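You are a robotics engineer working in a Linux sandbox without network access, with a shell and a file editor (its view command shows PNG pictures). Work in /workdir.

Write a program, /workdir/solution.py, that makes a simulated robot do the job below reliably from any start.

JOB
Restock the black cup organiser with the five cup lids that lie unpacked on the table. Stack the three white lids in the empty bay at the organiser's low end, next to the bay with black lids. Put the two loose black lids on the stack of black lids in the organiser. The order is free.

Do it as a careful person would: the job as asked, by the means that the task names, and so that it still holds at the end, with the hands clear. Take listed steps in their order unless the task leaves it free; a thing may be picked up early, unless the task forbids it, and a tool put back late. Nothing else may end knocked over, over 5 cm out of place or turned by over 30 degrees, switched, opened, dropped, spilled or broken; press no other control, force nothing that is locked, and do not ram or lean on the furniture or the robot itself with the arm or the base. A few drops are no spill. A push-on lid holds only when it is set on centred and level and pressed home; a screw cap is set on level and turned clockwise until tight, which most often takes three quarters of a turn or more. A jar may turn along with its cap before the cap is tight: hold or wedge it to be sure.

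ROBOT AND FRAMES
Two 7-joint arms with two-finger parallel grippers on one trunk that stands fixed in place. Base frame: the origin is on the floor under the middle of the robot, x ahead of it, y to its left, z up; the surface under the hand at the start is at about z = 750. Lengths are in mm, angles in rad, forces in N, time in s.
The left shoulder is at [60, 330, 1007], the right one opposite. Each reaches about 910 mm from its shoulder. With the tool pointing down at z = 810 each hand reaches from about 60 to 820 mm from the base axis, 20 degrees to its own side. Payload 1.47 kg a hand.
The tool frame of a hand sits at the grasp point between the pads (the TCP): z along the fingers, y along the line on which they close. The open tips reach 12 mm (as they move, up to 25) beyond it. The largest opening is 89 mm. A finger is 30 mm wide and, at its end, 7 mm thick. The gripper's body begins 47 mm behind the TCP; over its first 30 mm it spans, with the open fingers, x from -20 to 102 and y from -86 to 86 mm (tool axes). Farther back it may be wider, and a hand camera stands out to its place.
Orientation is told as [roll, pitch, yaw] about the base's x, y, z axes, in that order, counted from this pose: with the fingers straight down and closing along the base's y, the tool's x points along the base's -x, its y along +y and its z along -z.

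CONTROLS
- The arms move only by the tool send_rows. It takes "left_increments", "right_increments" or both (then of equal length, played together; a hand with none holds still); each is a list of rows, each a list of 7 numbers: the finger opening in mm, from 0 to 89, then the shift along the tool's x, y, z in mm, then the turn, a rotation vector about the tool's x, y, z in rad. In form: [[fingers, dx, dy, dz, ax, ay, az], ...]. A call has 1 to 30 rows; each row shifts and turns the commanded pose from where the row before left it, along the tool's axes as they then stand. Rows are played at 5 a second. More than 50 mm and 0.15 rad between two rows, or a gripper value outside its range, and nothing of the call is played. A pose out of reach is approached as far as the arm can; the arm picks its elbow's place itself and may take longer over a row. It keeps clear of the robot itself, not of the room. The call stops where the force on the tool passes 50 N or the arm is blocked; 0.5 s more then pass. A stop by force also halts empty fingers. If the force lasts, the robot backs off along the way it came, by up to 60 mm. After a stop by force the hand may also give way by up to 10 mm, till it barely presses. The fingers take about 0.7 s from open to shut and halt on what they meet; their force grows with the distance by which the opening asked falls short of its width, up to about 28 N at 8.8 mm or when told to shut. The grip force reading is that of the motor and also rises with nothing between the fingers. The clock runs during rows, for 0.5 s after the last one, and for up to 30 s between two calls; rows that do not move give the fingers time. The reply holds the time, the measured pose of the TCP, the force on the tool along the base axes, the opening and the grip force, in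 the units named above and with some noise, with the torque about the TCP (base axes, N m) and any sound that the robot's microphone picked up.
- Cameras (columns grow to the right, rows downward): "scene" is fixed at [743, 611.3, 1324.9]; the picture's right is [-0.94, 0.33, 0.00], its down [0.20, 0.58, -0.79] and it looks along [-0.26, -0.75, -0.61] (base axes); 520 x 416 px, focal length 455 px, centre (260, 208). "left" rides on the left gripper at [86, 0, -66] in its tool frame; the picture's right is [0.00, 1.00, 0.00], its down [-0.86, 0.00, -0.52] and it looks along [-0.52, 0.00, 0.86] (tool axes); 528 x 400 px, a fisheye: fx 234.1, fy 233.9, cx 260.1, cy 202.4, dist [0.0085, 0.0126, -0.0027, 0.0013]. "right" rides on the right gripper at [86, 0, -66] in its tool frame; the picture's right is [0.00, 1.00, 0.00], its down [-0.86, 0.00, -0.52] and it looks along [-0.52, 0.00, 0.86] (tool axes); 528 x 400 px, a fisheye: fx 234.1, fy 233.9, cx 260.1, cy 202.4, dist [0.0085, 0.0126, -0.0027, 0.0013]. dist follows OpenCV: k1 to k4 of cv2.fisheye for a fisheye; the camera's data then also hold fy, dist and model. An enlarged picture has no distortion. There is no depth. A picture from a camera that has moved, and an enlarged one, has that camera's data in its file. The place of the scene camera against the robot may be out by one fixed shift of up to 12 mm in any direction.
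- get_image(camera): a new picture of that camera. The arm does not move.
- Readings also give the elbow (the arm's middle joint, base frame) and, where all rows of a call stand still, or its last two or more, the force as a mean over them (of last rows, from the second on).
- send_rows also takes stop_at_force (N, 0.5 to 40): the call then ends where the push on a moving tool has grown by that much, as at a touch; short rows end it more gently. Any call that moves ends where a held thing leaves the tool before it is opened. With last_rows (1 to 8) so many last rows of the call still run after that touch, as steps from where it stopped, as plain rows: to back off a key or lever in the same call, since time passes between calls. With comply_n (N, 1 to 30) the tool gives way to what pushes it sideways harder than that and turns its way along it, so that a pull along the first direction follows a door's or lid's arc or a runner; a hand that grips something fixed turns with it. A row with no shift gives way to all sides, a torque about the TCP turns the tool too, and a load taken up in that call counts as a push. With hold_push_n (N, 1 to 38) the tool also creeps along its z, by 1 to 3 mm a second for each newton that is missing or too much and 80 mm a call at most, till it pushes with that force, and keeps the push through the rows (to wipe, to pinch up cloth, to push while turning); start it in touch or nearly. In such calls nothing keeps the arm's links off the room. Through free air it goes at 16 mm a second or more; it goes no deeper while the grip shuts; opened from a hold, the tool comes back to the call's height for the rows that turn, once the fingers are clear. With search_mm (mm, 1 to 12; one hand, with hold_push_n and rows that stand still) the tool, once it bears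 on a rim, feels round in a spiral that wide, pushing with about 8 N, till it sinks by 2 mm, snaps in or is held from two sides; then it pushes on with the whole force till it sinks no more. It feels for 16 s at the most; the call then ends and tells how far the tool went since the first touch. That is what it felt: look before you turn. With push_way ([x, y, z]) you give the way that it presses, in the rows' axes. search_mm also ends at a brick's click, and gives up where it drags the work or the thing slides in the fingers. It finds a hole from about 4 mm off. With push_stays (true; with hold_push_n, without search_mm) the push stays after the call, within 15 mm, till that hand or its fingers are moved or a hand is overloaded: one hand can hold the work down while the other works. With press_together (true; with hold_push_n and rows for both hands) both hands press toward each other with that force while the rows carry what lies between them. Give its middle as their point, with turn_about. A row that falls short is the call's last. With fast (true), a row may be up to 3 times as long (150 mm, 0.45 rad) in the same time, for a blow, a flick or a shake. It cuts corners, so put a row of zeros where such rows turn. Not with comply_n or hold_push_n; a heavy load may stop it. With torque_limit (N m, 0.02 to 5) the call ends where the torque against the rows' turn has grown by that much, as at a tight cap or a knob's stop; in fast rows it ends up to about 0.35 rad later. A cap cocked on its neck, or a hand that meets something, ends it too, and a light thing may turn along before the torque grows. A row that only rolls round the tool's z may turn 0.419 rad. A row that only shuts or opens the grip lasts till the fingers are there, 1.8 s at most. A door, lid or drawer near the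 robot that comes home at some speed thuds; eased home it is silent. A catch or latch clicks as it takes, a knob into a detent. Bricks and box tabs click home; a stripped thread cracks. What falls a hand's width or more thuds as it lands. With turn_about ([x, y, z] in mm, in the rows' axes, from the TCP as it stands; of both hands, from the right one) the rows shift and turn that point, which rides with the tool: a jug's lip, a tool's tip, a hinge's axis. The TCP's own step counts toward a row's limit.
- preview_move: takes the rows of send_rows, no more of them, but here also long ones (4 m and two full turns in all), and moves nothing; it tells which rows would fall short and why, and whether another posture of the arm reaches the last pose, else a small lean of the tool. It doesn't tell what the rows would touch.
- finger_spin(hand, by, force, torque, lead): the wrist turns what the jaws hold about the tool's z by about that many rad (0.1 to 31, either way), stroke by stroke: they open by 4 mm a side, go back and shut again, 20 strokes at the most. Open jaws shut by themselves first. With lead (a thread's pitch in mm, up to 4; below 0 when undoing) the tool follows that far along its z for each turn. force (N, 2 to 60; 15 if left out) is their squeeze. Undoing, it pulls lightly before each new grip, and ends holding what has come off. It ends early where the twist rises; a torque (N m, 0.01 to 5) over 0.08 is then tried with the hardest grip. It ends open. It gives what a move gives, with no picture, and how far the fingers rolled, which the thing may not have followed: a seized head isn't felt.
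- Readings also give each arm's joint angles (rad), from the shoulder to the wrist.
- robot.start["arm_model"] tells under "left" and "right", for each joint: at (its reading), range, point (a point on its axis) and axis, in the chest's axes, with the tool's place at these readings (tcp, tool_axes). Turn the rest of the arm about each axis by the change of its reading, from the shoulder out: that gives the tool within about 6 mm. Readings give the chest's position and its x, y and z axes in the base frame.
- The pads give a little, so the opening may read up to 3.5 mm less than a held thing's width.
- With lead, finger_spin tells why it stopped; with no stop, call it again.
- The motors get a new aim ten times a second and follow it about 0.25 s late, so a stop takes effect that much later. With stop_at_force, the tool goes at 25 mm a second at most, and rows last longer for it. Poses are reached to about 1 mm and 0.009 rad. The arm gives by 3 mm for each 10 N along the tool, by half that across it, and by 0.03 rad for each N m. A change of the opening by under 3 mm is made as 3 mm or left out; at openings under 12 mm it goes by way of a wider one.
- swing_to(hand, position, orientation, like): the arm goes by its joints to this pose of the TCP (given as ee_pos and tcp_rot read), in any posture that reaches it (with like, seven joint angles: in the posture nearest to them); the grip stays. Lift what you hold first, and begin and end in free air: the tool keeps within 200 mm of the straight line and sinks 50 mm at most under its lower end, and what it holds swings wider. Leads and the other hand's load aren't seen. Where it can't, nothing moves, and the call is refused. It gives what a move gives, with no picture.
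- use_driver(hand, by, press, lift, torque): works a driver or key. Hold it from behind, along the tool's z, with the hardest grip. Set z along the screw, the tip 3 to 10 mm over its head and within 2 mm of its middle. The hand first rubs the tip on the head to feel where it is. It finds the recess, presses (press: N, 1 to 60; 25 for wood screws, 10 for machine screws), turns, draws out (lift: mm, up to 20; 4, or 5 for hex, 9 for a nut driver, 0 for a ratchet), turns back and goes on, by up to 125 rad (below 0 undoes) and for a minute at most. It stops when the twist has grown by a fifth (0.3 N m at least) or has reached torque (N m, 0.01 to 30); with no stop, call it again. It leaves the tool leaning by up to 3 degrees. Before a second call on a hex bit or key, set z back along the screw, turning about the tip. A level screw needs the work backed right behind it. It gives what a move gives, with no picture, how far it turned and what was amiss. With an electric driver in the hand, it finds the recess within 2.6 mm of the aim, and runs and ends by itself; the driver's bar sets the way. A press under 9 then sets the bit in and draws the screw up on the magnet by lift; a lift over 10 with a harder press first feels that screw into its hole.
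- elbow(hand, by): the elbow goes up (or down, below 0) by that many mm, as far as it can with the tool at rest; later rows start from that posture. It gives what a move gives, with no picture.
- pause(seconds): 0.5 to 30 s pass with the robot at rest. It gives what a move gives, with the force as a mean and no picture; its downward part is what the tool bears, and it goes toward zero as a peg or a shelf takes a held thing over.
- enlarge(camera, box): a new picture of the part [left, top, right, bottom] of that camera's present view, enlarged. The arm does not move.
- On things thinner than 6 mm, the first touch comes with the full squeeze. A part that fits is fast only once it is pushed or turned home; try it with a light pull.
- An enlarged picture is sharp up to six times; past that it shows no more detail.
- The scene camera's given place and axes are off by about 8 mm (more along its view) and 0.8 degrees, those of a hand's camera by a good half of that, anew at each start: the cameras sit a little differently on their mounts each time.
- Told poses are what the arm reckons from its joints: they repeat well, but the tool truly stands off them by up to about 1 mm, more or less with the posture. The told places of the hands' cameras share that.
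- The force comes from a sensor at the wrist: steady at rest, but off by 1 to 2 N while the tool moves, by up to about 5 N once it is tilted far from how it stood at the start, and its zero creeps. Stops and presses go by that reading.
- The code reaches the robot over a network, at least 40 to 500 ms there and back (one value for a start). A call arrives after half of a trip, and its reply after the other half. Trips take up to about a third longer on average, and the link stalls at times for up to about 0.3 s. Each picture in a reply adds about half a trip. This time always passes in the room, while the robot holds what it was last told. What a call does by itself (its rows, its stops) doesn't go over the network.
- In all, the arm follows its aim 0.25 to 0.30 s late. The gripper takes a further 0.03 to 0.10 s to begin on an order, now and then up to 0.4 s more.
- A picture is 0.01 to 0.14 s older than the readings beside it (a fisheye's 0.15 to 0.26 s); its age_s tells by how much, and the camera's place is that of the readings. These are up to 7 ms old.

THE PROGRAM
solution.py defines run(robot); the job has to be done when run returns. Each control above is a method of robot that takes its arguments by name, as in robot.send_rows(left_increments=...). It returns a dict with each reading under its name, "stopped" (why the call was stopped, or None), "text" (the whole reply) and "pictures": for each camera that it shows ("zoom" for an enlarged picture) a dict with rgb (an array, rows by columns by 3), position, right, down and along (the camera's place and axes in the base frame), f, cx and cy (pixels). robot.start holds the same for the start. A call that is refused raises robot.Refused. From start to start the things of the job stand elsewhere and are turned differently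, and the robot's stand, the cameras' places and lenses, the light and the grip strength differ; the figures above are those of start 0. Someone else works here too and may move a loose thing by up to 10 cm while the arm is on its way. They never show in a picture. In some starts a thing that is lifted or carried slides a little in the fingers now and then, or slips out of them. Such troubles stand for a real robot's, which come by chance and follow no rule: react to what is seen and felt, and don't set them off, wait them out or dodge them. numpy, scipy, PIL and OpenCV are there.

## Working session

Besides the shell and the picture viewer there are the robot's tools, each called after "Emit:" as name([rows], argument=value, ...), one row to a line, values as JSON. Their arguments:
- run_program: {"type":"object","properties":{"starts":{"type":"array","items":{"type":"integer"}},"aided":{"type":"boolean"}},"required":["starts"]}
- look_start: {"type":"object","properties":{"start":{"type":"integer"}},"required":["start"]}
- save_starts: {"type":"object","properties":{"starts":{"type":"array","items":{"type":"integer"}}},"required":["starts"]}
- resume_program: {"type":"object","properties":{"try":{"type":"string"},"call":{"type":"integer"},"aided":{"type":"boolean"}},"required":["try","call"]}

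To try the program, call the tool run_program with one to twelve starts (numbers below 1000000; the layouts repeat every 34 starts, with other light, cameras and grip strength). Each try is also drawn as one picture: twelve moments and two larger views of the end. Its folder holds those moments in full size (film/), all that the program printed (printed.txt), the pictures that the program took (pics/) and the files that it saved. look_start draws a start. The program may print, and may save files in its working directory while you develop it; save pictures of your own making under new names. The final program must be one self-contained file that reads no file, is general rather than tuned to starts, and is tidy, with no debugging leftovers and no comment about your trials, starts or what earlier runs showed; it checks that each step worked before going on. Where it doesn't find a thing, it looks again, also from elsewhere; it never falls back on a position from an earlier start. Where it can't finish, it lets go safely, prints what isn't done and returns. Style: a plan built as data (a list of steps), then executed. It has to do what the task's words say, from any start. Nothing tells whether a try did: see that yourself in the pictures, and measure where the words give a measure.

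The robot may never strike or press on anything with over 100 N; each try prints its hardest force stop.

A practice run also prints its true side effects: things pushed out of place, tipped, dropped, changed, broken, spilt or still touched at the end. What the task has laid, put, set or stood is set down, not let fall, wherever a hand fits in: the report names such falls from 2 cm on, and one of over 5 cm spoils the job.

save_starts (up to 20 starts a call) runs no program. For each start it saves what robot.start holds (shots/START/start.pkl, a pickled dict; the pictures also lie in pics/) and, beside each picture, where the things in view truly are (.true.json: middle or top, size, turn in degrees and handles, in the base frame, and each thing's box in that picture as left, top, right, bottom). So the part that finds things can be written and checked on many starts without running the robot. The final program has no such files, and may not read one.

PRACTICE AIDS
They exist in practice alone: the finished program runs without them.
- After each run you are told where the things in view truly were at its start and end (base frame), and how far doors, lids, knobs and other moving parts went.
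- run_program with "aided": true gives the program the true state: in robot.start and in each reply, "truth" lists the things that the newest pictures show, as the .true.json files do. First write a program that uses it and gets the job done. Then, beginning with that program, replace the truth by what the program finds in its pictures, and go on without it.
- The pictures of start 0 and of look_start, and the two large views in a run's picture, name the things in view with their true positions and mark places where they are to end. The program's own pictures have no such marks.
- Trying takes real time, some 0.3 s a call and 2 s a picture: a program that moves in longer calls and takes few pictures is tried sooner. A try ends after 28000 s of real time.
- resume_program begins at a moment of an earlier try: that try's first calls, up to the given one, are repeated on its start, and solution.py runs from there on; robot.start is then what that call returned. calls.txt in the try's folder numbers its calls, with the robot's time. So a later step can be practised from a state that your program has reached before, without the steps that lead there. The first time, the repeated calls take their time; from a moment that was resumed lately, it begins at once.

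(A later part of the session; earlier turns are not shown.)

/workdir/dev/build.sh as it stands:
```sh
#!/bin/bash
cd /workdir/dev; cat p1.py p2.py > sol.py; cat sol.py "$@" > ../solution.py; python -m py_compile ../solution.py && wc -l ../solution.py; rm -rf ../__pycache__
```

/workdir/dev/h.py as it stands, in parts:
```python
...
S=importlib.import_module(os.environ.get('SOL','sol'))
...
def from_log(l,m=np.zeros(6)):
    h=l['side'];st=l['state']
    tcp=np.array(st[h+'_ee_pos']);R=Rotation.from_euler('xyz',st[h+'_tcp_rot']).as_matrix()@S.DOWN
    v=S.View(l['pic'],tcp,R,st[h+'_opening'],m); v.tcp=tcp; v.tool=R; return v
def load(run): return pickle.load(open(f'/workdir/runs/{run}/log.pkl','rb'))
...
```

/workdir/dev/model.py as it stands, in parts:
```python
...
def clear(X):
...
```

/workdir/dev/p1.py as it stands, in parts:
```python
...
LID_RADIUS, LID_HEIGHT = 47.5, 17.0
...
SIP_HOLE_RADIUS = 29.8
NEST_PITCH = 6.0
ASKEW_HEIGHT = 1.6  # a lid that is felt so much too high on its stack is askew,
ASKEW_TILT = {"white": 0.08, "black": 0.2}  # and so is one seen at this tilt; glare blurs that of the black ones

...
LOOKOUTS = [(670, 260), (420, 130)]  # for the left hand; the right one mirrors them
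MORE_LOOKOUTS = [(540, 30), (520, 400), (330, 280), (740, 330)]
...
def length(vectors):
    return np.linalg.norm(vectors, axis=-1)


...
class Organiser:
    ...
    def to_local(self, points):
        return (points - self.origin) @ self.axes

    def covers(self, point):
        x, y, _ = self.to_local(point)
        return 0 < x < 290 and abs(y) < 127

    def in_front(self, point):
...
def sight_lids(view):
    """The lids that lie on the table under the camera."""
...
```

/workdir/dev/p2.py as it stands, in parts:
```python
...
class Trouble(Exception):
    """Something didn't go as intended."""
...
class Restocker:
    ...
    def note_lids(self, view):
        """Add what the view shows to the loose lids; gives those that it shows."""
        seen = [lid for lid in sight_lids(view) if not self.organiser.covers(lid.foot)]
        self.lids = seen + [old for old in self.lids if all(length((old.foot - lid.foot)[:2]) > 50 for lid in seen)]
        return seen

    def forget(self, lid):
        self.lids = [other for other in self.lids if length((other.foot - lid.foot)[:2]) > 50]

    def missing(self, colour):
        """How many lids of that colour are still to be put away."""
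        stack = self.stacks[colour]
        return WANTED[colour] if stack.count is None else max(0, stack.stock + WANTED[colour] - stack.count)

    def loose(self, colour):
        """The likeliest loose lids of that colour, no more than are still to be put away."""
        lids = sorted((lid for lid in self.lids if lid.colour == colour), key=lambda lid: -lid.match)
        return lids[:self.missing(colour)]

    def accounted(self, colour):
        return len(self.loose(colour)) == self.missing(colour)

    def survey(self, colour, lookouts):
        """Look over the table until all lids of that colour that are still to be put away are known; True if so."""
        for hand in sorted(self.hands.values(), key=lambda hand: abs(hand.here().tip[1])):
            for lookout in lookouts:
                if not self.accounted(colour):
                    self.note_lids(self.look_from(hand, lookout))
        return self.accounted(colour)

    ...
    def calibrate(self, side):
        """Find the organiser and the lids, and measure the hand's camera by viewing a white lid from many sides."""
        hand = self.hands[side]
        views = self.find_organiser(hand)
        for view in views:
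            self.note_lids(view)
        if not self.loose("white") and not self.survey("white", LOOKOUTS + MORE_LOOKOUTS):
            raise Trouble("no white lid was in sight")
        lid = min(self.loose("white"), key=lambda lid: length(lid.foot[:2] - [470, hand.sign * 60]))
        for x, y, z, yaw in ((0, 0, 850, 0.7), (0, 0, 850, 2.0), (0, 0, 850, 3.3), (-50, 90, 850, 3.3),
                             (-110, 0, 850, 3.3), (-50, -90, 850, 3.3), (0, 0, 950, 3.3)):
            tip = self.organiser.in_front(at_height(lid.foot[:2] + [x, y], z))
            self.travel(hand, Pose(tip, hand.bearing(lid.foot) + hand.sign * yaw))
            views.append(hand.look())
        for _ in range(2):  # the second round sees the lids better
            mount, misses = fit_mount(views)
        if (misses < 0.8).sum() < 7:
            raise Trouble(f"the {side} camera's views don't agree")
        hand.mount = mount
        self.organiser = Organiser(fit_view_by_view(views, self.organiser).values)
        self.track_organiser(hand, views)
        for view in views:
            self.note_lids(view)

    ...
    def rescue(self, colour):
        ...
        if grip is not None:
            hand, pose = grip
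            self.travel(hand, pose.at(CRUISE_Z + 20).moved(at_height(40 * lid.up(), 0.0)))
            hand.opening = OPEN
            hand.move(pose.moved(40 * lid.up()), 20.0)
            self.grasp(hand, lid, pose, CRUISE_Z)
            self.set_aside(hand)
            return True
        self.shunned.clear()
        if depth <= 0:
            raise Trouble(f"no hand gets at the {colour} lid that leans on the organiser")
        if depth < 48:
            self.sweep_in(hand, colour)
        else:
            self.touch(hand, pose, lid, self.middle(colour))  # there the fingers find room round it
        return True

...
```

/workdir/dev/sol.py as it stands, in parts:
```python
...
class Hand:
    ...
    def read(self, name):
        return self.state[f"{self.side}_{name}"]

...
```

```bash
cd /workdir/dev; cat > t24.py <<'E'
from h import *
import glob,re,sys
from multiprocessing import Pool
def one(run):
    try: L=load(run); txt=open(f'/workdir/runs/{run}/log.txt').read()
    except Exception: return []
    if not L or 'mount' not in L[0]: return []
    m=re.findall(r'inspect i\d+ \w+ org \[(.*?)\]',txt)
    if not m: return []
    o=np.array(m[0].split(),float); o[2]/=57; org=S.Organiser(o)
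    mounts={l['side']:l['mount'] for l in L}
    out=[]
    for i,l in enumerate(L):
        if l['tag'] not in ('calibrate','survey','centre_over') or not l['truth']: continue
        v=from_log(l,mounts[l['side']])
        T=[t for t in l['truth'] if t['name']=='cup lid']
        for lid in S.sight_lids(v):
            d=[S.length(np.array(t['centre'])-[0,0,8.5]-lid.foot) for t in T] or [999]
            out.append((run,i,l['tag'],v.tcp[2],lid.colour,lid.foot,org.to_local(lid.foot),lid.match,min(d)))
    return out
if __name__=='__main__':
    runs=sorted(os.path.basename(p) for p in glob.glob('/workdir/runs/0[23]*') if int(os.path.basename(p)[:3])>=25)
    with Pool(2) as p: R=sum(p.map(one,runs,1),[])
    pickle.dump(R,open('/tmp/t24.pkl','wb')); print(len(R))
E
export OMP_NUM_THREADS=1; time python t24.py; python - <<'E'
import pickle,numpy as np
np.set_printoptions(precision=0,suppress=True)
R=pickle.load(open('/tmp/t24.pkl','rb'))
cov=lambda p:0<p[0]<290 and abs(p[1])<127
real=[r for r in R if r[8]<15 and not cov(r[6])]
for name,sel in (('lookout',lambda r:r[3]>990),('low',lambda r:r[3]<=990 and r[2]!='centre_over'),('hover',lambda r:r[2]=='centre_over')):
  for c in ('white','black'):
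    m=np.array([r[7] for r in real if sel(r) and r[4]==c]); z=np.array([r[5][2] for r in real if sel(r) and r[4]==c])
    print(name,c,len(m),[round(x,2) for x in np.percentile(m,[0,2,5,10,25,50])],[round(x,1) for x in np.percentile(z,[0,2,50,98,100])])
for r in R:
    if r[8]>=15 and not cov(r[6]): print(r[0],r[1],r[2],round(r[3]),r[4],r[5],r[6][:2],round(r[7],2),round(r[8]))
E
```

```text
1324
lookout white 189 [np.float64(0.84), np.float64(0.87), np.float64(0.9), np.float64(0.91), np.float64(0.93), np.float64(0.95)] [np.float64(745.7), np.float64(748.0), np.float64(750.6), np.float64(755.1), np.float64(758.1)]
lookout black 171 [np.float64(0.51), np.float64(0.7), np.float64(0.73), np.float64(0.78), np.float64(0.87), np.float64(0.95)] [np.float64(742.0), np.float64(746.1), np.float64(749.4), np.float64(759.4), np.float64(761.4)]
low white 571 [np.float64(0.58), np.float64(0.83), np.float64(0.86), np.float64(0.89), np.float64(0.91), np.float64(0.94)] [np.float64(740.4), np.float64(745.6), np.float64(750.2), np.float64(751.8), np.float64(753.5)]
low black 63 [np.float64(0.54), np.float64(0.54), np.float64(0.56), np.float64(0.62), np.float64(0.7), np.float64(0.78)] [np.float64(741.0), np.float64(745.4), np.float64(750.5), np.float64(753.5), np.float64(753.9)]
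hover white 122 [np.float64(0.66), np.float64(0.74), np.float64(0.79), np.float64(0.84), np.float64(0.89), np.float64(0.94)] [np.float64(741.5), np.float64(744.7), np.float64(750.6), np.float64(751.7), np.float64(751.8)]
hover black 107 [np.float64(0.56), np.float64(0.59), np.float64(0.59), np.float64(0.61), np.float64(0.67), np.float64(0.79)] [np.float64(743.7), np.float64(744.6), np.float64(750.0), np.float64(755.7), np.float64(756.1)]
025_start26 1 calibrate 1013 black [ 252. -365.  746.] [-437. -372.] 0.65 351
025_start26 17 calibrate 964 black [286. -92. 738.] [-402.  -99.] 0.49 196
025_start31 8 calibrate 964 black [272. -53. 739.] [-417.  -12.] 0.55 154
025_start31 17 calibrate 965 black [ 266. -128.  733.] [-423.  -87.] 0.56 190
026_start14 1 calibrate 1014 black [227. -90. 744.] [-462. -148.] 0.45 261
030_start36 20 centre_over 849 white [474. -68. 739.] [-116. -127.] 0.8 15
030_start41 54 survey 1014 black [728. -71. 732.] [  88. -129.] 0.7 70
real	1m21.803s
user	2m29.371s
sys	0m7.379s
```

```bash
cd /workdir/dev; cp p1.py p1_c5.py; cp p2.py p2_c5.py; python - <<'E'
import re
p=open('p1.py').read()
p=p.replace('''    def covers(self, point):
        x, y, _ = self.to_local(point)
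        return 0 < x < 290 and abs(y) < 127
''','''    def covers(self, point, margin=0.0):
        x, y, _ = self.to_local(point)
        return np.hypot(max(-x, x - 290, 0), max(abs(y) - 127, 0)) <= margin
''')
p=p.replace('''NEST_PITCH = 6.0
''','''NEST_PITCH = 6.0
SURE_MATCH = 0.7  # what fits a lid's outline less well may be a pattern on the floor
''')
open('p1.py','w').write(p)
p=open('p2.py').read()
p=p.replace("if not self.organiser.covers(lid.foot)]","if not self.organiser.covers(lid.foot, LID_RADIUS - 12)]")
p=p.replace("return len(self.loose(colour)) == self.missing(colour)","return sum(lid.match > SURE_MATCH for lid in self.loose(colour)) == self.missing(colour)")
p=p.replace('''                self.shunned.clear()
                raise Trouble(f"no hand gets at the {colour} lid at''','''                self.shunned.clear()
                self.forget(lid)
                raise Trouble(f"no hand gets at the {colour} lid at''')
p=p.replace('''        if not self.loose("white") and not self.survey("white", LOOKOUTS + MORE_LOOKOUTS):
            raise Trouble("no white lid was in sight")
''','''        if not self.loose("white"):
            self.survey("white", LOOKOUTS + MORE_LOOKOUTS)
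        if not self.loose("white"):
            raise Trouble("no white lid was in sight")
''')
open('p2.py','w').write(p)
E
diff p1_c5.py p1.py; diff p2_c5.py p2.py; ./build.sh shim.py
```

```text
22a23
> SURE_MATCH = 0.7  # what fits a lid's outline less well may be a pattern on the floor
129c130
<     def covers(self, point):
---
>     def covers(self, point, margin=0.0):
131c132
<         return 0 < x < 290 and abs(y) < 127
---
>         return np.hypot(max(-x, x - 290, 0), max(abs(y) - 127, 0)) <= margin
269c269
<         seen = [lid for lid in sight_lids(view) if not self.organiser.covers(lid.foot)]
---
>         seen = [lid for lid in sight_lids(view) if not self.organiser.covers(lid.foot, LID_RADIUS - 12)]
287c287
<         return len(self.loose(colour)) == self.missing(colour)
---
>         return sum(lid.match > SURE_MATCH for lid in self.loose(colour)) == self.missing(colour)
322c322,324
<         if not self.loose("white") and not self.survey("white", LOOKOUTS + MORE_LOOKOUTS):
---
>         if not self.loose("white"):
>             self.survey("white", LOOKOUTS + MORE_LOOKOUTS)
>         if not self.loose("white"):
567a570
>                 self.forget(lid)
1167 ../solution.py
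```

Emit:
run_program(starts=[41,38,39,42,57,59,62,63,66], aided=true)

```text
start 41: the program ran to its end; ended at 415 s after 274 calls; force stops 0; side effects: none; picture: runs/031_start41/film.png
truly, at the start (base frame, mm): cup lid middle [549.0, 186.0, 758.0], turned -66.0 degrees; front left organiser bay top [696.0, 113.0, 753.0], turned -90.0 degrees; cup lid middle [388.0, 153.0, 758.0], turned 21.0 degrees; cup lid middle [397.0, -96.0, 758.0], turned 58.0 degrees; cup lid middle [585.0, -171.0, 758.0], turned 178.0 degrees; front right organiser bay top [696.0, -13.0, 753.0], turned -90.0 degrees; cup lid middle [680.0, 280.0, 758.0], turned -90.0 degrees; cup lid middle [696.0, -13.0, 785.0], turned 30.0 degrees; cup lid middle [696.0, -13.0, 791.0], turned 120.0 degrees; plastic bag middle [480.0, 448.0, 765.0]; wooden tray middle [478.0, 436.0, 758.0], turned -89.0 degrees
truly, at the end (base frame, mm): front left organiser bay top [696.0, 113.0, 753.0], turned -90.0 degrees; cup lid middle [698.0, 124.0, 767.0], turned 22.0 degrees; cup lid middle [698.0, 124.0, 774.0], turned 60.0 degrees; cup lid middle [696.0, -12.0, 797.0], turned -172.0 degrees; front right organiser bay top [696.0, -13.0, 753.0], turned -90.0 degrees; cup lid middle [696.0, -12.0, 803.0], turned -86.0 degrees; cup lid middle [696.0, -12.0, 761.0], turned 31.0 degrees; cup lid middle [696.0, -12.0, 767.0], turned 121.0 degrees; cup lid middle [696.0, -12.0, 773.0], turned -149.0 degrees; cup lid middle [696.0, -12.0, 779.0], turned -59.0 degrees; cup lid middle [696.0, -12.0, 785.0], turned 31.0 degrees; cup lid middle [696.0, -12.0, 791.0], turned 121.0 degrees; plastic bag middle [480.0, 448.0, 765.0]; wooden tray middle [478.0, 436.0, 758.0], turned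 -89.0 degrees; sponge middle [385.0, -870.0, 766.0]
stack the black lids: the black lid has moved
stack the black lids: the black lid is not where it was
All five lids are stacked.

start 38: the program ran to its end; ended at 557 s after 314 calls; force stops 0; side effects: none; picture: runs/031_start38/film.png
truly, at the start (base frame, mm): cup lid middle [445.0, 261.0, 758.0], turned 119.0 degrees; front left organiser bay top [646.0, 113.0, 753.0], turned -90.0 degrees; cup lid middle [340.0, 78.0, 758.0], turned -157.0 degrees; cup lid middle [372.0, -77.0, 758.0], turned 84.0 degrees; cup lid middle [584.0, -226.0, 758.0], turned -112.0 degrees; front right organiser bay top [645.0, -13.0, 753.0], turned -90.0 degrees; cup lid middle [607.0, 274.0, 758.0], turned 166.0 degrees; cup lid middle [646.0, -13.0, 785.0], turned 30.0 degrees; cup lid middle [646.0, -13.0, 791.0], turned 120.0 degrees; plastic bag middle [430.0, 448.0, 765.0]; wooden tray middle [428.0, 436.0, 758.0], turned -90.0 degrees; paper cup middle [826.0, -13.0, 923.0], turned 112.0 degrees; cup organiser middle [735.0, 58.0, 818.0], turned -90.0 degrees; paper cup middle [826.0, 92.0, 907.0], turned 67.0 degrees; paper cup middle [826.0, 92.0, 892.0], turned 112.0 degrees; paper cup middle [826.0, 92.0, 876.0], turned 157.0 degrees
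truly, at the end (base frame, mm): front left organiser bay top [646.0, 113.0, 753.0], turned -90.0 degrees; cup lid middle [647.0, 121.0, 767.0], turned -160.0 degrees; cup lid middle [647.0, 121.0, 773.0], turned 87.0 degrees; cup lid middle [646.0, -13.0, 797.0], turned -110.0 degrees; front right organiser bay top [646.0, -13.0, 753.0], turned -90.0 degrees; cup lid middle [646.0, -13.0, 803.0], turned 164.0 degrees; cup lid middle [646.0, -13.0, 761.0], turned 30.0 degrees; cup lid middle [646.0, -13.0, 767.0], turned 120.0 degrees; cup lid middle [646.0, -13.0, 773.0], turned -150.0 degrees; cup lid middle [646.0, -13.0, 779.0], turned -60.0 degrees; cup lid middle [646.0, -13.0, 785.0], turned 30.0 degrees; cup lid middle [646.0, -13.0, 791.0], turned 120.0 degrees; plastic bag middle [430.0, 448.0, 765.0]; wooden tray middle [428.0, 436.0, 758.0], turned -90.0 degrees; paper cup middle [690.0, -820.0, 815.0], turned -70.0 degrees
stack the white lids: the left arm was stopped: stopped in row 4 (left hand): the held thing left the tool; the commanded pose is now the measured one
stack the black lids: the left arm was stopped: stopped in row 4 (left hand): the held thing left the tool; the commanded pose is now the measured one
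All five lids are stacked.

start 39: the program ran to its end; ended at 418 s after 244 calls; force stops 0; side effects: none; picture: runs/031_start39/film.png
truly, at the start (base frame, mm): cup lid middle [528.0, 217.0, 758.0], turned -178.0 degrees; front left organiser bay top [646.0, 63.0, 753.0], turned -90.0 degrees; cup lid middle [321.0, 114.0, 758.0], turned 148.0 degrees; cup lid middle [318.0, -75.0, 758.0], turned 87.0 degrees; cup lid middle [463.0, -205.0, 758.0], turned 125.0 degrees; front right organiser bay top [645.0, -63.0, 753.0], turned -90.0 degrees; cup lid middle [658.0, 294.0, 758.0], turned 23.0 degrees; cup lid middle [646.0, -63.0, 785.0], turned 30.0 degrees; cup lid middle [646.0, -63.0, 791.0], turned 120.0 degrees; plastic bag middle [430.0, 398.0, 765.0]; wooden tray middle [428.0, 386.0, 758.0], turned -90.0 degrees; paper cup middle [826.0, -63.0, 923.0], turned 112.0 degrees; cup organiser middle [735.0, 8.0, 818.0], turned -90.0 degrees; paper cup middle [826.0, 42.0, 907.0], turned 67.0 degrees; paper cup middle [826.0, 42.0, 892.0], turned 112.0 degrees
truly, at the end (base frame, mm): front left organiser bay top [646.0, 63.0, 753.0], turned -90.0 degrees; cup lid middle [647.0, 70.0, 768.0], turned 145.0 degrees; cup lid middle [647.0, 70.0, 774.0], turned 82.0 degrees; cup lid middle [647.0, -63.0, 797.0], turned 121.0 degrees; front right organiser bay top [645.0, -63.0, 753.0], turned -90.0 degrees; cup lid middle [647.0, -63.0, 803.0], turned 28.0 degrees; cup lid middle [647.0, -63.0, 761.0], turned 31.0 degrees; cup lid middle [647.0, -63.0, 767.0], turned 121.0 degrees; cup lid middle [647.0, -63.0, 773.0], turned -149.0 degrees; cup lid middle [647.0, -63.0, 779.0], turned -59.0 degrees; cup lid middle [647.0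, -63.0, 785.0], turned 31.0 degrees; cup lid middle [647.0, -63.0, 791.0], turned 121.0 degrees; plastic bag middle [430.0, 398.0, 765.0]; wooden tray middle [428.0, 386.0, 758.0], turned -90.0 degrees
stack the white lids: the left arm was stopped: stopped in row 9 (left hand): the held thing left the tool; the commanded pose is now the measured one
All five lids are stacked.

start 42: the program ran to its end; ended at 658 s after 461 calls; force stops 0; side effects: none; picture: runs/031_start42/film.png
truly, at the start (base frame, mm): cup lid middle [503.0, 206.0, 758.0], turned -29.0 degrees; front left organiser bay top [696.0, 63.0, 753.0], turned -90.0 degrees; cup lid middle [431.0, 51.0, 758.0], turned -81.0 degrees; cup lid middle [380.0, -79.0, 758.0], turned 13.0 degrees; cup lid middle [513.0, -134.0, 758.0], turned -12.0 degrees; cup lid middle [779.0, 204.0, 758.0], turned 172.0 degrees; cup lid middle [696.0, -63.0, 785.0], turned 30.0 degrees; cup lid middle [696.0, -63.0, 791.0], turned 120.0 degrees; plastic bag middle [480.0, 398.0, 765.0]; wooden tray middle [478.0, 386.0, 758.0], turned -90.0 degrees; paper cup middle [876.0, -63.0, 923.0], turned 112.0 degrees; paper cup middle [876.0, -63.0, 907.0], turned 157.0 degrees; paper cup middle [876.0, -63.0, 892.0], turned -158.0 degrees; paper cup middle [876.0, -63.0, 876.0], turned -113.0 degrees; cup organiser middle [785.0, 8.0, 818.0], turned -90.0 degrees; paper cup middle [876.0, 42.0, 907.0], turned 67.0 degrees
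truly, at the end (base frame, mm): front left organiser bay top [696.0, 63.0, 753.0], turned -90.0 degrees; cup lid middle [695.0, 70.0, 767.0], turned -76.0 degrees; cup lid middle [695.0, 70.0, 773.0], turned -9.0 degrees; cup lid middle [696.0, -62.0, 797.0], turned -17.0 degrees; front right organiser bay top [695.0, -63.0, 753.0], turned -90.0 degrees; cup lid middle [696.0, -62.0, 803.0], turned 159.0 degrees; cup lid middle [696.0, -62.0, 761.0], turned 30.0 degrees; cup lid middle [696.0, -62.0, 767.0], turned 120.0 degrees; cup lid middle [696.0, -62.0, 773.0], turned -150.0 degrees; cup lid middle [696.0, -62.0, 779.0], turned -60.0 degrees; cup lid middle [696.0, -62.0, 785.0], turned 30.0 degrees; cup lid middle [696.0, -62.0, 791.0], turned 120.0 degrees; plastic bag middle [480.0, 398.0, 765.0]; wooden tray middle [478.0, 386.0, 758.0], turned -90.0 degrees
stack the white lids: the left arm was stopped: stopped in row 5 (left hand): the held thing left the tool; the commanded pose is now the measured one
stack the white lids: the white lid has moved
stack the white lids: the white lid is not where it was
stack the white lids: the left arm was stopped: stopped in row 3 (left hand): the held thing left the tool; the commanded pose is now the measured one
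stack the white lids: the left arm was stopped: stopped in row 4 (left hand): the held thing left the tool; the commanded pose is now the measured one
stack the white lids: the left arm was stopped: stopped in row 5 (left hand): the held thing left the tool; the commanded pose is now the measured one
stack the black lids: the right arm was stopped: stopped in row 4 (right hand): the held thing left the tool; the commanded pose is now the measured one
stack the black lids: the right arm was stopped: stopped in row 4 (right hand): the held thing left the tool; the commanded pose is now the measured one
All five lids are stacked.

start 57: the program ran to its end; ended at 477 s after 268 calls; force stops 0; side effects: none; picture: runs/031_start57/film.png
truly, at the start (base frame, mm): cup lid middle [421.0, 228.0, 758.0], turned 93.0 degrees; front left organiser bay top [646.0, 63.0, 753.0], turned -90.0 degrees; cup lid middle [337.0, 69.0, 758.0], turned 154.0 degrees; cup lid middle [340.0, -74.0, 758.0], turned 110.0 degrees; cup lid middle [452.0, -230.0, 758.0], turned -45.0 degrees; front right organiser bay top [645.0, -63.0, 753.0], turned -90.0 degrees; cup lid middle [696.0, 230.0, 758.0], turned -111.0 degrees; cup lid middle [646.0, -63.0, 779.0], turned -60.0 degrees; cup lid middle [646.0, -63.0, 785.0], turned 30.0 degrees; cup lid middle [646.0, -63.0, 791.0], turned 120.0 degrees; plastic bag middle [430.0, 398.0, 765.0]; wooden tray middle [428.0, 386.0, 758.0], turned -90.0 degrees; paper cup middle [826.0, -63.0, 923.0], turned 112.0 degrees; paper cup middle [826.0, -63.0, 907.0], turned 157.0 degrees; cup organiser middle [735.0, 8.0, 818.0], turned -90.0 degrees; paper cup middle [826.0, 42.0, 907.0], turned 67.0 degrees
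truly, at the end (base frame, mm): cup lid middle [647.0, 71.0, 767.0], turned 88.0 degrees; front left organiser bay top [646.0, 63.0, 753.0], turned -90.0 degrees; cup lid middle [647.0, 71.0, 773.0], turned 110.0 degrees; cup lid middle [647.0, -63.0, 797.0], turned -41.0 degrees; front right organiser bay top [645.0, -63.0, 753.0], turned -90.0 degrees; cup lid middle [646.0, -63.0, 803.0], turned -129.0 degrees; cup lid middle [647.0, -63.0, 761.0], turned 30.0 degrees; cup lid middle [647.0, -63.0, 767.0], turned 120.0 degrees; cup lid middle [647.0, -63.0, 773.0], turned -150.0 degrees; cup lid middle [647.0, -63.0, 779.0], turned -60.0 degrees; cup lid middle [647.0, -63.0, 785.0], turned 30.0 degrees; cup lid middle [647.0, -63.0, 791.0], turned 120.0 degrees; plastic bag middle [430.0, 398.0, 765.0]; wooden tray middle [428.0, 386.0, 758.0], turned -90.0 degrees
All five lids are stacked.

start 59: the program ran to its end; ended at 569 s after 359 calls; force stops 0; side effects: none; picture: runs/031_start59/film.png
truly, at the start (base frame, mm): cup lid middle [542.0, 232.0, 758.0], turned -7.0 degrees; front left organiser bay top [696.0, 113.0, 753.0], turned -90.0 degrees; cup lid middle [427.0, 102.0, 758.0], turned -25.0 degrees; cup lid middle [481.0, -105.0, 758.0], turned 13.0 degrees; cup lid middle [659.0, -181.0, 758.0], turned -77.0 degrees; front right organiser bay top [695.0, -13.0, 753.0], turned -90.0 degrees; cup lid middle [760.0, 297.0, 758.0], turned -57.0 degrees; cup lid middle [696.0, -13.0, 785.0], turned 30.0 degrees; cup lid middle [696.0, -13.0, 791.0], turned 120.0 degrees; plastic bag middle [480.0, 448.0, 765.0]; wooden tray middle [478.0, 436.0, 758.0], turned -90.0 degrees; paper cup middle [876.0, 92.0, 907.0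], turned 67.0 degrees; cup organiser middle [785.0, 58.0, 818.0], turned -90.0 degrees
truly, at the end (base frame, mm): cup lid middle [698.0, 122.0, 761.0], turned -8.0 degrees; front left organiser bay top [696.0, 113.0, 753.0], turned -90.0 degrees; cup lid middle [698.0, 122.0, 767.0], turned -29.0 degrees; cup lid middle [698.0, 122.0, 773.0], turned 14.0 degrees; cup lid middle [698.0, -11.0, 798.0], turned -68.0 degrees; front right organiser bay top [695.0, -13.0, 753.0], turned -90.0 degrees; cup lid middle [699.0, -11.0, 804.0], turned -51.0 degrees; cup lid middle [698.0, -11.0, 761.0], turned 30.0 degrees; cup lid middle [698.0, -11.0, 767.0], turned 120.0 degrees; cup lid middle [698.0, -11.0, 773.0], turned -150.0 degrees; cup lid middle [698.0, -11.0, 779.0], turned -60.0 degrees; cup lid middle [698.0, -11.0, 785.0], turned 30.0 degrees; cup lid middle [698.0, -11.0, 791.0], turned 120.0 degrees; plastic bag middle [480.0, 448.0, 765.0]; wooden tray middle [478.0, 436.0, 758.0], turned -90.0 degrees; sponge middle [385.0, -870.0, 766.0]
stack the black lids: the right arm was stopped: stopped in row 4 (right hand): the held thing left the tool; the commanded pose is now the measured one
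stack the black lids: the right arm was stopped: stopped in row 5 (right hand): the held thing left the tool; the commanded pose is now the measured one
stack the black lids: the right arm was stopped: stopped in row 8 (right hand): the held thing left the tool; the commanded pose is now the measured one
All five lids are stacked.

start 62: the program ran to its end; ended at 391 s after 254 calls; force stops 0; side effects: none; picture: runs/031_start62/film.png
truly, at the start (base frame, mm): cup lid middle [519.0, 271.0, 758.0], turned 106.0 degrees; front left organiser bay top [646.0, 113.0, 753.0], turned -90.0 degrees; cup lid middle [384.0, 102.0, 758.0], turned -98.0 degrees; cup lid middle [383.0, -72.0, 758.0], turned -109.0 degrees; cup lid middle [460.0, -229.0, 758.0], turned -104.0 degrees; cup lid middle [672.0, 286.0, 758.0], turned -153.0 degrees; cup lid middle [646.0, -13.0, 785.0], turned 30.0 degrees; cup lid middle [646.0, -13.0, 791.0], turned 120.0 degrees; paper cup middle [826.0, -13.0, 923.0], turned 112.0 degrees; paper cup middle [826.0, -13.0, 907.0], turned 157.0 degrees; paper cup middle [826.0, -13.0, 892.0], turned -158.0 degrees; plastic bag middle [430.0, 448.0, 765.0]; wooden tray middle [428.0, 436.0, 758.0], turned -90.0 degrees; cup organiser middle [735.0, 58.0, 818.0], turned -90.0 degrees; paper cup middle [826.0, 92.0, 907.0], turned 67.0 degrees; paper cup middle [826.0, 92.0, 892.0], turned 112.0 degrees
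truly, at the end (base frame, mm): cup lid middle [649.0, 121.0, 767.0], turned 105.0 degrees; front left organiser bay top [646.0, 113.0, 753.0], turned -90.0 degrees; cup lid middle [649.0, 121.0, 774.0], turned -110.0 degrees; cup lid middle [648.0, -13.0, 797.0], turned -105.0 degrees; front right organiser bay top [645.0, -13.0, 753.0], turned -90.0 degrees; cup lid middle [648.0, -13.0, 803.0], turned -150.0 degrees; cup lid middle [648.0, -13.0, 761.0], turned 30.0 degrees; cup lid middle [648.0, -13.0, 767.0], turned 120.0 degrees; cup lid middle [648.0, -13.0, 773.0], turned -150.0 degrees; cup lid middle [648.0, -13.0, 779.0], turned -60.0 degrees; cup lid middle [648.0, -13.0, 785.0], turned 30.0 degrees; cup lid middle [648.0, -13.0, 791.0], turned 120.0 degrees; plastic bag middle [430.0, 448.0, 765.0]; wooden tray middle [428.0, 436.0, 758.0], turned -90.0 degrees; paper cup middle [690.0, -820.0, 815.0], turned -70.0 degrees
All five lids are stacked.

start 63: the program ran to its end; ended at 448 s after 271 calls; force stops 0; side effects: none; picture: runs/031_start63/film.png
truly, at the start (base frame, mm): cup lid middle [566.0, 107.0, 758.0], turned 11.0 degrees; front left organiser bay top [696.0, 63.0, 753.0], turned -90.0 degrees; cup lid middle [395.0, 53.0, 758.0], turned -131.0 degrees; cup lid middle [366.0, -122.0, 758.0], turned 8.0 degrees; cup lid middle [497.0, -234.0, 758.0], turned -62.0 degrees; cup lid middle [680.0, 230.0, 758.0], turned -90.0 degrees; cup lid middle [696.0, -63.0, 785.0], turned 30.0 degrees; cup lid middle [696.0, -63.0, 791.0], turned 120.0 degrees; plastic bag middle [480.0, 398.0, 765.0]; wooden tray middle [478.0, 386.0, 758.0], turned -90.0 degrees; paper cup middle [876.0, -63.0, 923.0], turned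 112.0 degrees
truly, at the end (base frame, mm): front left organiser bay top [696.0, 63.0, 753.0], turned -90.0 degrees; cup lid middle [697.0, 70.0, 767.0], turned -128.0 degrees; cup lid middle [697.0, 70.0, 773.0], turned 7.0 degrees; cup lid middle [696.0, -63.0, 797.0], turned -61.0 degrees; front right organiser bay top [695.0, -63.0, 753.0], turned -90.0 degrees; cup lid middle [696.0, -63.0, 803.0], turned -106.0 degrees; cup lid middle [696.0, -63.0, 761.0], turned 30.0 degrees; cup lid middle [696.0, -63.0, 767.0], turned 120.0 degrees; cup lid middle [696.0, -63.0, 773.0], turned -150.0 degrees; cup lid middle [696.0, -63.0, 779.0], turned -60.0 degrees; cup lid middle [696.0, -63.0, 785.0], turned 30.0 degrees; cup lid middle [696.0, -63.0, 791.0], turned 120.0 degrees; plastic bag middle [480.0, 398.0, 765.0]; wooden tray middle [478.0, 386.0, 758.0], turned -90.0 degrees
All five lids are stacked.

start 66: the program ran to its end; ended at 733 s after 441 calls; force stops 0; side effects: none; picture: runs/031_start66/film.png
truly, at the start (base frame, mm): cup lid middle [608.0, 152.0, 758.0], turned 27.0 degrees; front left organiser bay top [746.0, 13.0, 753.0], turned -90.0 degrees; cup lid middle [538.0, 8.0, 758.0], turned 7.0 degrees; cup lid middle [466.0, -170.0, 758.0], turned -23.0 degrees; cup lid middle [707.0, -254.0, 758.0], turned -10.0 degrees; cup lid middle [749.0, 146.0, 758.0], turned 179.0 degrees; cup lid middle [746.0, -113.0, 785.0], turned 30.0 degrees; cup lid middle [746.0, -113.0, 791.0], turned 120.0 degrees; plastic bag middle [530.0, 348.0, 765.0]; wooden tray middle [528.0, 336.0, 758.0], turned -90.0 degrees; paper cup middle [926.0, -113.0, 923.0], turned 112.0 degrees; paper cup middle [926.0, -113.0, 907.0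], turned 157.0 degrees; paper cup middle [926.0, -113.0, 892.0], turned -158.0 degrees; paper cup middle [926.0, -113.0, 876.0], turned -113.0 degrees; cup organiser middle [835.0, -42.0, 818.0], turned -90.0 degrees
truly, at the end (base frame, mm): cup lid middle [749.0, 21.0, 767.0], turned -15.0 degrees; front left organiser bay top [746.0, 13.0, 753.0], turned -90.0 degrees; cup lid middle [749.0, 21.0, 761.0], turned 8.0 degrees; cup lid middle [750.0, 21.0, 773.0], turned -17.0 degrees; cup lid middle [746.0, -112.0, 797.0], turned -13.0 degrees; front right organiser bay top [745.0, -113.0, 753.0], turned -90.0 degrees; cup lid middle [746.0, -112.0, 803.0], turned 167.0 degrees; cup lid middle [746.0, -112.0, 761.0], turned 31.0 degrees; cup lid middle [746.0, -112.0, 767.0], turned 121.0 degrees; cup lid middle [746.0, -112.0, 773.0], turned -149.0 degrees; cup lid middle [746.0, -112.0, 779.0], turned -59.0 degrees; cup lid middle [746.0, -112.0, 785.0], turned 31.0 degrees; cup lid middle [746.0, -112.0, 791.0], turned 121.0 degrees; plastic bag middle [530.0, 348.0, 765.0]; wooden tray middle [528.0, 336.0, 758.0], turned -90.0 degrees
stack the white lids: the left arm was stopped: stopped in row 5 (left hand): the held thing left the tool; the commanded pose is now the measured one
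stack the white lids: the left arm was stopped: stopped in row 4 (left hand): the held thing left the tool; the commanded pose is now the measured one
stack the white lids: the left arm was stopped: stopped in row 4 (left hand): the held thing left the tool; the commanded pose is now the measured one
stack the white lids: the left arm was stopped: stopped in row 3 (left hand): the held thing left the tool; the commanded pose is now the measured one
stack the white lids: the fingers met something beside the lid
stack the white lids: the white lid is not where it was
stack the white lids: the left arm was stopped: stopped in row 3 (left hand): the held thing left the tool; the commanded pose is now the measured one
All five lids are stacked.
```

```bash
cd /workdir; for r in 031_start42 031_start66 031_start59 031_start38 031_start39; do echo == $r; grep -E "fingers|load i|left the|TROUBLE|^ *[0-9]+ #[0-9]+ pick" runs/$r/log.txt | grep -v "TROUBLE in fill the .* arm was" | sed -e 's/the held thing left.*/SLIP/' -e 's/closeup.*//' -e 's/room.*//' | cut -c1-150; done
```

```text
== 031_start42
  84 #50 pick left white [430.5  51.9 750. ] yaw 0.61 pitch 0.11 
  97 #60    fingers 80.00 83.20 11.80 tip [431.6  51.3 760.8] 
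  99 #62    stop left [558.8, 72.5, 835.8] [-0.4, -0.2, 0.0] 5 (left hand): SLIP
 115 #76 pick left white [481.4  63.1 750. ] yaw 0.64 pitch 0.11 
 121 #81 TROUBLE in pick the white lid has moved
 121 #81 pick left white [483.9  66.3 750. ] yaw 0.59 pitch 0.11 
 124 #85 TROUBLE in centre_over the white lid is not where it was
 124 #85 pick left white [503.5 205.5 750. ] yaw 0.63 pitch 0.11 
 137 #96    fingers 80.00 83.20 9.30 tip [502.9 206.7 761.3] 
 140 #99   load i31 [  1.3   1.4 -13. ] true [  0.3  -0.2 -11.1] tilt 0 fit [-1.7 -0.6] 0.75 lean [-0.1  0.4] 83.20 9.20
 170 #120 pick left white [408.3 121.4 750. ] yaw 0.56 pitch 0.14 
 182 #131    fingers 80.00 82.70 9.70 tip [408.8 121.1 761.5] 
 184 #132    stop left [404.9, 120.4, 806.6] [-0.3, -0.3, 0.2] 3 (left hand): SLIP
 184 #132 TROUBLE in grasp the left arm was stopped: stopped in row 3 (left hand): SLIP
 210 #151 pick left white [411.5 119.3 750. ] yaw 0.61 pitch 0.07 
 222 #162    fingers 80.00 83.20 12.20 tip [411.2 120.5 760.2] 
 225 #165   load i42 [  0.9   1.1 -12.6] true [  0.4  -0.1 -10.5] tilt 1 fit [-1.2 -0.6] 0.74 lean [0.1 0.1] 83.20 11.90
 256 #187 pick left white [379.8 -78.9 750. ] yaw 0.59 pitch 0.04 
 268 #196    fingers 80.00 83.60 12.00 tip [381.2 -77.6 760.1] 
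 271 #199   load i47 [ -1.2  -0.  -10.8] true [ -0.6  -1.5 -10. ] tilt 1 fit [0.2 1.4] 0.51 lean [ 0.3 -0.3] 83.60 12.50
 273 #200    stop left [695.1, 71.5, 836.3] [-0.2, -0.2, 0.6] 4 (left hand): SLIP
 320 #232    fingers 80.00 83.60 12.20 tip [688.3  74.9 791.4] 
 323 #234    stop left [559.6, 76.1, 862.7] [-0.4, -0.2, 0.1] 5 (left hand): SLIP
 323 #234 TROUBLE in rescue the left arm was stopped: stopped in row 5 (left hand): SLIP
 344 #250 pick left white [583.6  87.9 750. ] yaw 0.62 pitch 0.07 
 357 #261    fingers 80.00 83.20 9.40 tip [583.   86.4 761. ] 
 361 #265   load i59 [  0.7   1.2 -12.6] true [ -0.4  -0.9 -10.5] tilt 0 fit [-1.6 -0.7] 0.78 lean [-0. -0.] 83.20 9.20
 410 #296 pick right black [ 512.2 -133.6  750. ] yaw -0.79 pitch 0.00 
 423 #308    fingers 80.00 81.90 6.50 tip [ 513.8 -133.8  761.3] 
 425 #309    stop right [513.8, -134.5, 812.9] [-0.1, 0.5, -0.2] 4 (right hand): SLIP
 425 #309 TROUBLE in grasp the right arm was stopped: stopped in row 4 (right hand): SLIP
 446 #325 pick right black [ 527.7 -134.2  750. ] yaw -0.80 pitch 0.00 
 458 #335    fingers 80.00 82.30 9.30 tip [ 526.4 -134.1  760.7] 
 460 #337    stop right [561.1, -62.1, 837.4] [-0.3, -0.1, -0.3] 4 (right hand): SLIP
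 485 #355 pick right black [560.2 -69.9 750. ] yaw -0.77 pitch 0.00 
 497 #366    fingers 80.00 83.20 8.90 tip [561.6 -68.6 760.8] 
 500 #369   load i77 [  1.3   0.5 -11.9] true [ -0.3   1.1 -10.7] tilt 1 fit [0.2 1.7] 0.72 lean [-0.1 -0.3] 83.20 9.00
 525 #387 pick left black [778.9 205.8 750. ] yaw 5.03 pitch 0.10 
 549 #400    fingers 80.00 83.60 12.20 tip [780.2 204.9 760.7] 
 563 #408 pick right black [501.    7.7 750. ] yaw -5.30 pitch 0.00 
 591 #423    fingers 80.00 82.70 9.90 tip [502.1   6.2 761.1] 
 593 #426   load i84 [  1.3   0.5 -11.3] true [  0.3   1.  -10.8] tilt 0 fit [-0.3 -2.2] 0.68 lean [0.4 0.1] 82.70 8.80
== 031_start66
  97 #50 pick left white [538.1   8.5 750. ] yaw 0.46 pitch 0.25 
 111 #59    fingers 79.16 82.50 8.00 tip [537.8   8.2 761.7] 
 114 #62   load i22 [ -0.9  -1.2 -10.6] true [ -0.1  -0.2 -11.5] tilt 0 fit [1.1 0.1] 0.56 lean [ 0.2 -0. ] 82.50 8.60
 148 #81 pick left white [607.7 152.4 750. ] yaw 0.54 pitch 0.25 
 163 #92    fingers 79.16 82.50 8.40 tip [608.1 152.1 761.8] 
 166 #94    stop left [606.7, 19.9, 837.1] [-0.1, -0.5, -0.3] 5 (left hand): SLIP
 193 #111 pick left white [613.5  14.3 750. ] yaw 0.53 pitch 0.25 
 207 #121    fingers 79.16 82.50 8.60 tip [613.7  12.1 761.8] 
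 210 #124   load i32 [ -1.   -0.7 -10.8] true [  0.3  -0.1 -11.4] tilt 1 fit [1.  0.2] 0.56 lean [-0.3 -0.2] 82.50 9.20
 212 #125    stop left [743.5, 20.6, 835.3] [0.1, -0.4, -0.5] 4 (left hand): SLIP
 262 #157    fingers 77.80 81.60 9.50 tip [732.6  15.4 800.4] 
 267 #160    stop left [505.0, -1.7, 813.0] [0.2, -0.4, -0.1] 4 (left hand): SLIP
 267 #160 TROUBLE in rescue the left arm was stopped: stopped in row 4 (left hand): SLIP
 294 #177 pick left white [575.2   6.3 750. ] yaw 0.54 pitch 0.28 
 312 #189    fingers 78.70 82.50 8.40 tip [574.7   4.2 762.2] 
 315 #192   load i44 [ -0.9  -0.9 -11.1] true [  0.   -0.5 -12.1] tilt 0 fit [0.9 0.3] 0.57 lean [0.1 0.2] 82.50 8.90
 317 #193    stop left [735.2, 19.2, 836.7] [0.3, -0.1, -0.1] 3 (left hand): SLIP
 345 #211 pick left white [633.5  16.1 750. ] yaw 0.55 pitch 0.28 
 361 #222 TROUBLE in grasp the fingers met something beside the lid
 361 #222 pick left white [633.4  14.1 750. ] yaw -0.00 pitch 0.28 
 368 #228 TROUBLE in centre_over the white lid is not where it was
 368 #228 pick left white [579.   70.7 750. ] yaw 0.54 pitch 0.28 
 381 #238    fingers 78.70 82.70 9.50 tip [579.7  70.4 762. ] 
 384 #240    stop left [605.7, 19.5, 836.6] [0.1, -0.3, -0.4] 3 (left hand): SLIP
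 410 #257 pick left white [612.9  21.8 750. ] yaw 0.54 pitch 0.28 
 425 #267    fingers 78.70 82.10 7.20 tip [612.9  20.1 762.7] 
 428 #270   load i58 [ -0.9  -0.5 -11.7] true [  0.9   0.4 -12.8] tilt 0 fit [0.8 0.1] 0.60 lean [0.1 0.1] 81.60 7.10
 461 #289 pick left white [ 467.2 -168.6  750. ] yaw 0.56 pitch 0.28 
 474 #298    fingers 78.70 82.50 8.60 tip [ 466.2 -171.3  762.8] 
 478 #301   load i63 [ -1.7  -0.3 -11.3] true [  0.6  -0.3 -13.3] tilt 0 fit [ 1.4 -1. ] 0.54 lean [0.1 0.3] 82.50 8.20
 537 #334 pick right black [ 706.3 -253.8  750. ] yaw -0.78 pitch 0.04 
 552 #345    fingers 80.00 83.20 8.40 tip [ 706.  -253.8  759.9] 
 558 #349   load i70 [  1.4  -1.6 -11.7] true [ 1.2 -0.4 -9.7] tilt 0 fit [1.2 1.6] 0.68 lean [-0.2  0. ] 83.20 8.30
 589 #368 pick left black [747.9 146.5 750. ] yaw 4.59 pitch 0.00 
 613 #380    fingers 80.00 83.20 7.30 tip [749.7 147.1 761. ] 
 629 #389 pick right black [509.1  -1.9 750. ] yaw -5.32 pitch 0.04 
 658 #403    fingers 80.00 82.70 6.90 tip [506.6  -3.  760.5] 
 662 #406   load i77 [  1.6   1.3 -11.8] true [  0.7   1.8 -10.8] tilt 1 fit [ 0.1 -1.9] 0.67 lean [-0.2  0. ] 82.70 6.70
== 031_start59
  88 #49 pick left white [541.6 232.  750. ] yaw 0.60 pitch 0.14 
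 102 #59    fingers 80.00 82.80 9.90 tip [541.7 232.1 760.6] 
 106 #62   load i22 [-1.5 -0.  -9.3] true [  0.1   0.2 -10.4] tilt 0 fit [0.8 1. ] 0.53 lean [-0.  0.] 82.80 8.70
 138 #81 pick left white [426.9 102.4 750. ] yaw 0.65 pitch 0.14 
 150 #90    fingers 80.00 82.80 7.40 tip [427.  101.9 760.9] 
 153 #93   load i27 [-1.3 -0.3 -9.2] true [ -0.1   0.9 -11. ] tilt 0 fit [0.8 1.4] 0.54 lean [-0.1  0.1] 82.80 7.20
 188 #115 pick left white [ 481.2 -104.   750. ] yaw 0.65 pitch 0.11 
 205 #127    fingers 80.00 82.80 7.20 tip [ 480.2 -105.   761.5] 
 208 #130   load i32 [ -1.2  -0.6 -10. ] true [  0.9   0.2 -11.6] tilt 1 fit [0.5 1.7] 0.53 lean [-0.2 -0.2] 82.80 7.60
 266 #164 pick right black [ 659.4 -181.1  750. ] yaw -0.81 pitch 0.00 
 279 #174    fingers 80.00 82.30 7.30 tip [ 659.5 -180.8  761.4] 
 282 #176    stop right [560.4, -130.9, 813.4] [0.0, 0.2, -0.1] 4 (right hand): SLIP
 306 #192 pick right black [ 571.  -133.4  750. ] yaw -0.78 pitch 0.00 
 320 #202    fingers 80.00 82.80 7.70 tip [ 569.5 -132.7  760.5] 
 325 #205    stop right [560.3, -11.2, 836.5] [-0.1, -0.1, 0.3] 5 (right hand): SLIP
 352 #223 pick right black [555.7 -11.7 750. ] yaw -0.78 pitch 0.00 
 364 #231    fingers 80.00 83.20 7.90 tip [557.2  -9.  760.7] 
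 366 #234   load i50 [  1.1   0.4 -12.3] true [  0.1   0.5 -11. ] tilt 0 fit [1.2 1.5] 0.70 lean [0.  0.1] 83.20 7.60
 395 #252 pick left black [760.5 297.4 750. ] yaw 0.80 pitch 0.00 
 419 #266    fingers 80.00 82.30 6.50 tip [760.8 296.4 760.6] 
 436 #276 pick right black [500.8  -1.6 750. ] yaw -0.81 pitch 0.00 
 454 #286    fingers 80.00 82.30 7.30 tip [503.1  -2.2 760.6] 
 456 #289   load i57 [  0.4   0.7 -11.9] true [ -0.4   0.3 -10.9] tilt 1 fit [1.9 1.7] 0.70 lean [-0.  -0.4] 82.00 6.90
 463 #293    stop right [698.0, -11.5, 824.1] [0.0, -0.5, 1.6] 8 (right hand): SLIP
 463 #293 TROUBLE in lower the right arm was stopped: stopped in row 8 (right hand): SLIP
 494 #312 pick right black [500.8  -1.6 750. ] yaw -0.81 pitch 0.00 
 508 #323    fingers 80.00 82.00 5.90 tip [501.3   0.1 761.5] 
 510 #326   load i62 [  1.1  -0.1 -12.9] true [  0.3   0.2 -11. ] tilt 0 fit [1.5 1.8] 0.75 lean [0.2 0. ] 82.00 5.90
== 031_start38
 100 #51 pick left white [445.1 259.7 750. ] yaw 0.62 pitch 0.11 
 115 #60    fingers 80.00 83.20 7.60 tip [443.8 259.8 759.8] 
 118 #63   load i22 [  1.4   0.9 -10.3] true [  1.5   1.9 -10.3] tilt 1 fit [-1.2  0.3] 0.71 lean [ 0.2 -0. ] 83.20 7.90
 120 #64    stop left [644.4, 119.7, 836.1] [0.3, 0.1, 0.3] 4 (left hand): SLIP
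 195 #103    fingers 77.80 80.50 6.10 tip [564.6 122.3 795.7] 
 223 #119 pick left white [469.9  17.3 750. ] yaw 0.60 pitch 0.11 
 238 #128    fingers 80.00 83.20 8.00 tip [469.3  16.3 760.8] 
 242 #131   load i37 [  0.3  -0.5 -11. ] true [  0.6   0.5 -10.9] tilt 0 fit [-1.6 -0.1] 0.68 lean [-0.2  0. ] 83.20 7.40
 274 #149 pick left white [340.6  75.6 750. ] yaw 0.61 pitch 0.11 
 290 #160    fingers 80.00 82.80 8.10 tip [339.6  76.7 760.2] 
 294 #163   load i42 [  1.4   0.1 -10.1] true [ 1.6  0.7 -9.6] tilt 0 fit [-1.3 -0.1] 0.74 lean [0. 0.] 82.80 7.70
 331 #184 pick left white [379.1 -83.6 750. ] yaw 0.59 pitch 0.07 
 348 #196    fingers 80.00 83.20 8.40 tip [371.7 -78.3 760. ] 
 352 #199   load i47 [  1.   -0.5 -10.1] true [ 1.2  0.2 -9.7] tilt 0 fit [-1.3 -0.8] 0.67 lean [0.1 0. ] 83.20 8.20
 412 #231 pick right black [ 584.8 -226.7  750. ] yaw -0.76 pitch 0.00 
 429 #243    fingers 80.00 83.20 8.00 tip [ 584.3 -226.   760.5] 
 435 #247   load i54 [  1.   -0.6 -11.6] true [ -0.1  -0.3 -10.2] tilt 0 fit [0.3 0.1] 0.66 lean [-0.2  0.2] 83.20 7.60
 469 #268 pick left black [606.5 272.4 750. ] yaw 0.80 pitch 0.00 
 490 #280    fingers 80.00 82.80 6.30 tip [607.5 274.3 761.1] 
 496 #284   load i59 [  1.1   0.7 -11.8] true [ -0.3  -0.6 -11. ] tilt 0 fit [-0.7 -0.6] 0.76 lean [-0.4  0.1] 82.80 6.50
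 498 #285    stop left [646.8, -12.1, 838.6] [0.1, 0.0, 0.3] 4 (left hand): SLIP
== 031_start39
 103 #51 pick left white [527.8 216.5 750. ] yaw 0.56 pitch 0.14 
 118 #61    fingers 80.00 82.70 9.60 tip [528.1 216.7 760. ] 
 122 #65   load i22 [  1.5   0.5 -11.4] true [ -0.1   0.8 -10.6] tilt 0 fit [-2.1  0.2] 0.78 lean [ 0.2 -0.2] 82.70 9.70
 126 #67    stop left [643.1, 68.4, 805.1] [0.3, -0.1, -0.5] 9 (left hand): SLIP
 126 #67 TROUBLE in lower the left arm was stopped: stopped in row 9 (left hand): SLIP
 147 #80 pick left white [321.2 113.5 750. ] yaw 0.61 pitch 0.11 
 160 #89    fingers 80.00 82.70 12.00 tip [320.6 113.4 760.9] 
 164 #92   load i27 [  1.2   0.2 -11.8] true [  0.2   1.  -11.3] tilt 1 fit [-1.5  0.1] 0.81 lean [-0.1  0.3] 82.70 11.40
 196 #111 pick left white [319.  -75.2 750. ] yaw 0.60 pitch 0.07 
 211 #122    fingers 80.00 82.30 9.10 tip [317.6 -76.2 760.8] 
 215 #125   load i32 [  1.6   0.2 -11.7] true [  0.5   0.4 -10.8] tilt 0 fit [-1.7 -0.2] 0.80 lean [-0.3 -0.3] 82.30 9.00
 272 #157 pick right black [ 462.6 -204.4  750. ] yaw -0.75 pitch 0.00 
 288 #169    fingers 80.00 81.90 7.20 tip [ 463.2 -204.9  761.2] 
 291 #172   load i39 [  1.1  -0.7 -12.3] true [ -0.2   0.  -11.2] tilt 0 fit [1.8 2.3] 0.73 lean [0.2 0. ] 81.90 6.60
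 323 #192 pick left black [657.9 294.2 750. ] yaw 0.74 pitch 0.00 
 346 #206    fingers 80.00 83.10 11.80 tip [658.5 293.7 760.7] 
 352 #210   load i44 [  1.5   0.1 -11.3] true [ -0.6   0.6 -10.3] tilt 0 fit [-0.5 -1.8] 0.68 lean [-0.2  0. ] 83.10 11.50
```

```bash
cd /workdir/dev; ./build.sh; awk 'length>120{print FILENAME": "FNR": "length}' ../solution.py; python -m pyflakes ../solution.py 2>&1 | head; grep -n "truth\|pickle\|open(" ../solution.py; cd ..; tail -5 solution.py
```

```text
1091 ../solution.py
../solution.py: 269: 121
../solution.py: 436: 121
python3.13: No module named pyflakes
        if any(failed.vital for failed in undone) or not attempt(robot, job, step):
            undone.append(step)
    if not attempt(robot, job, LAST_STEP):
        undone.append(LAST_STEP)
    print("Not done: " + "; ".join(step.name for step in undone) if undone else "All five lids are stacked.")
```

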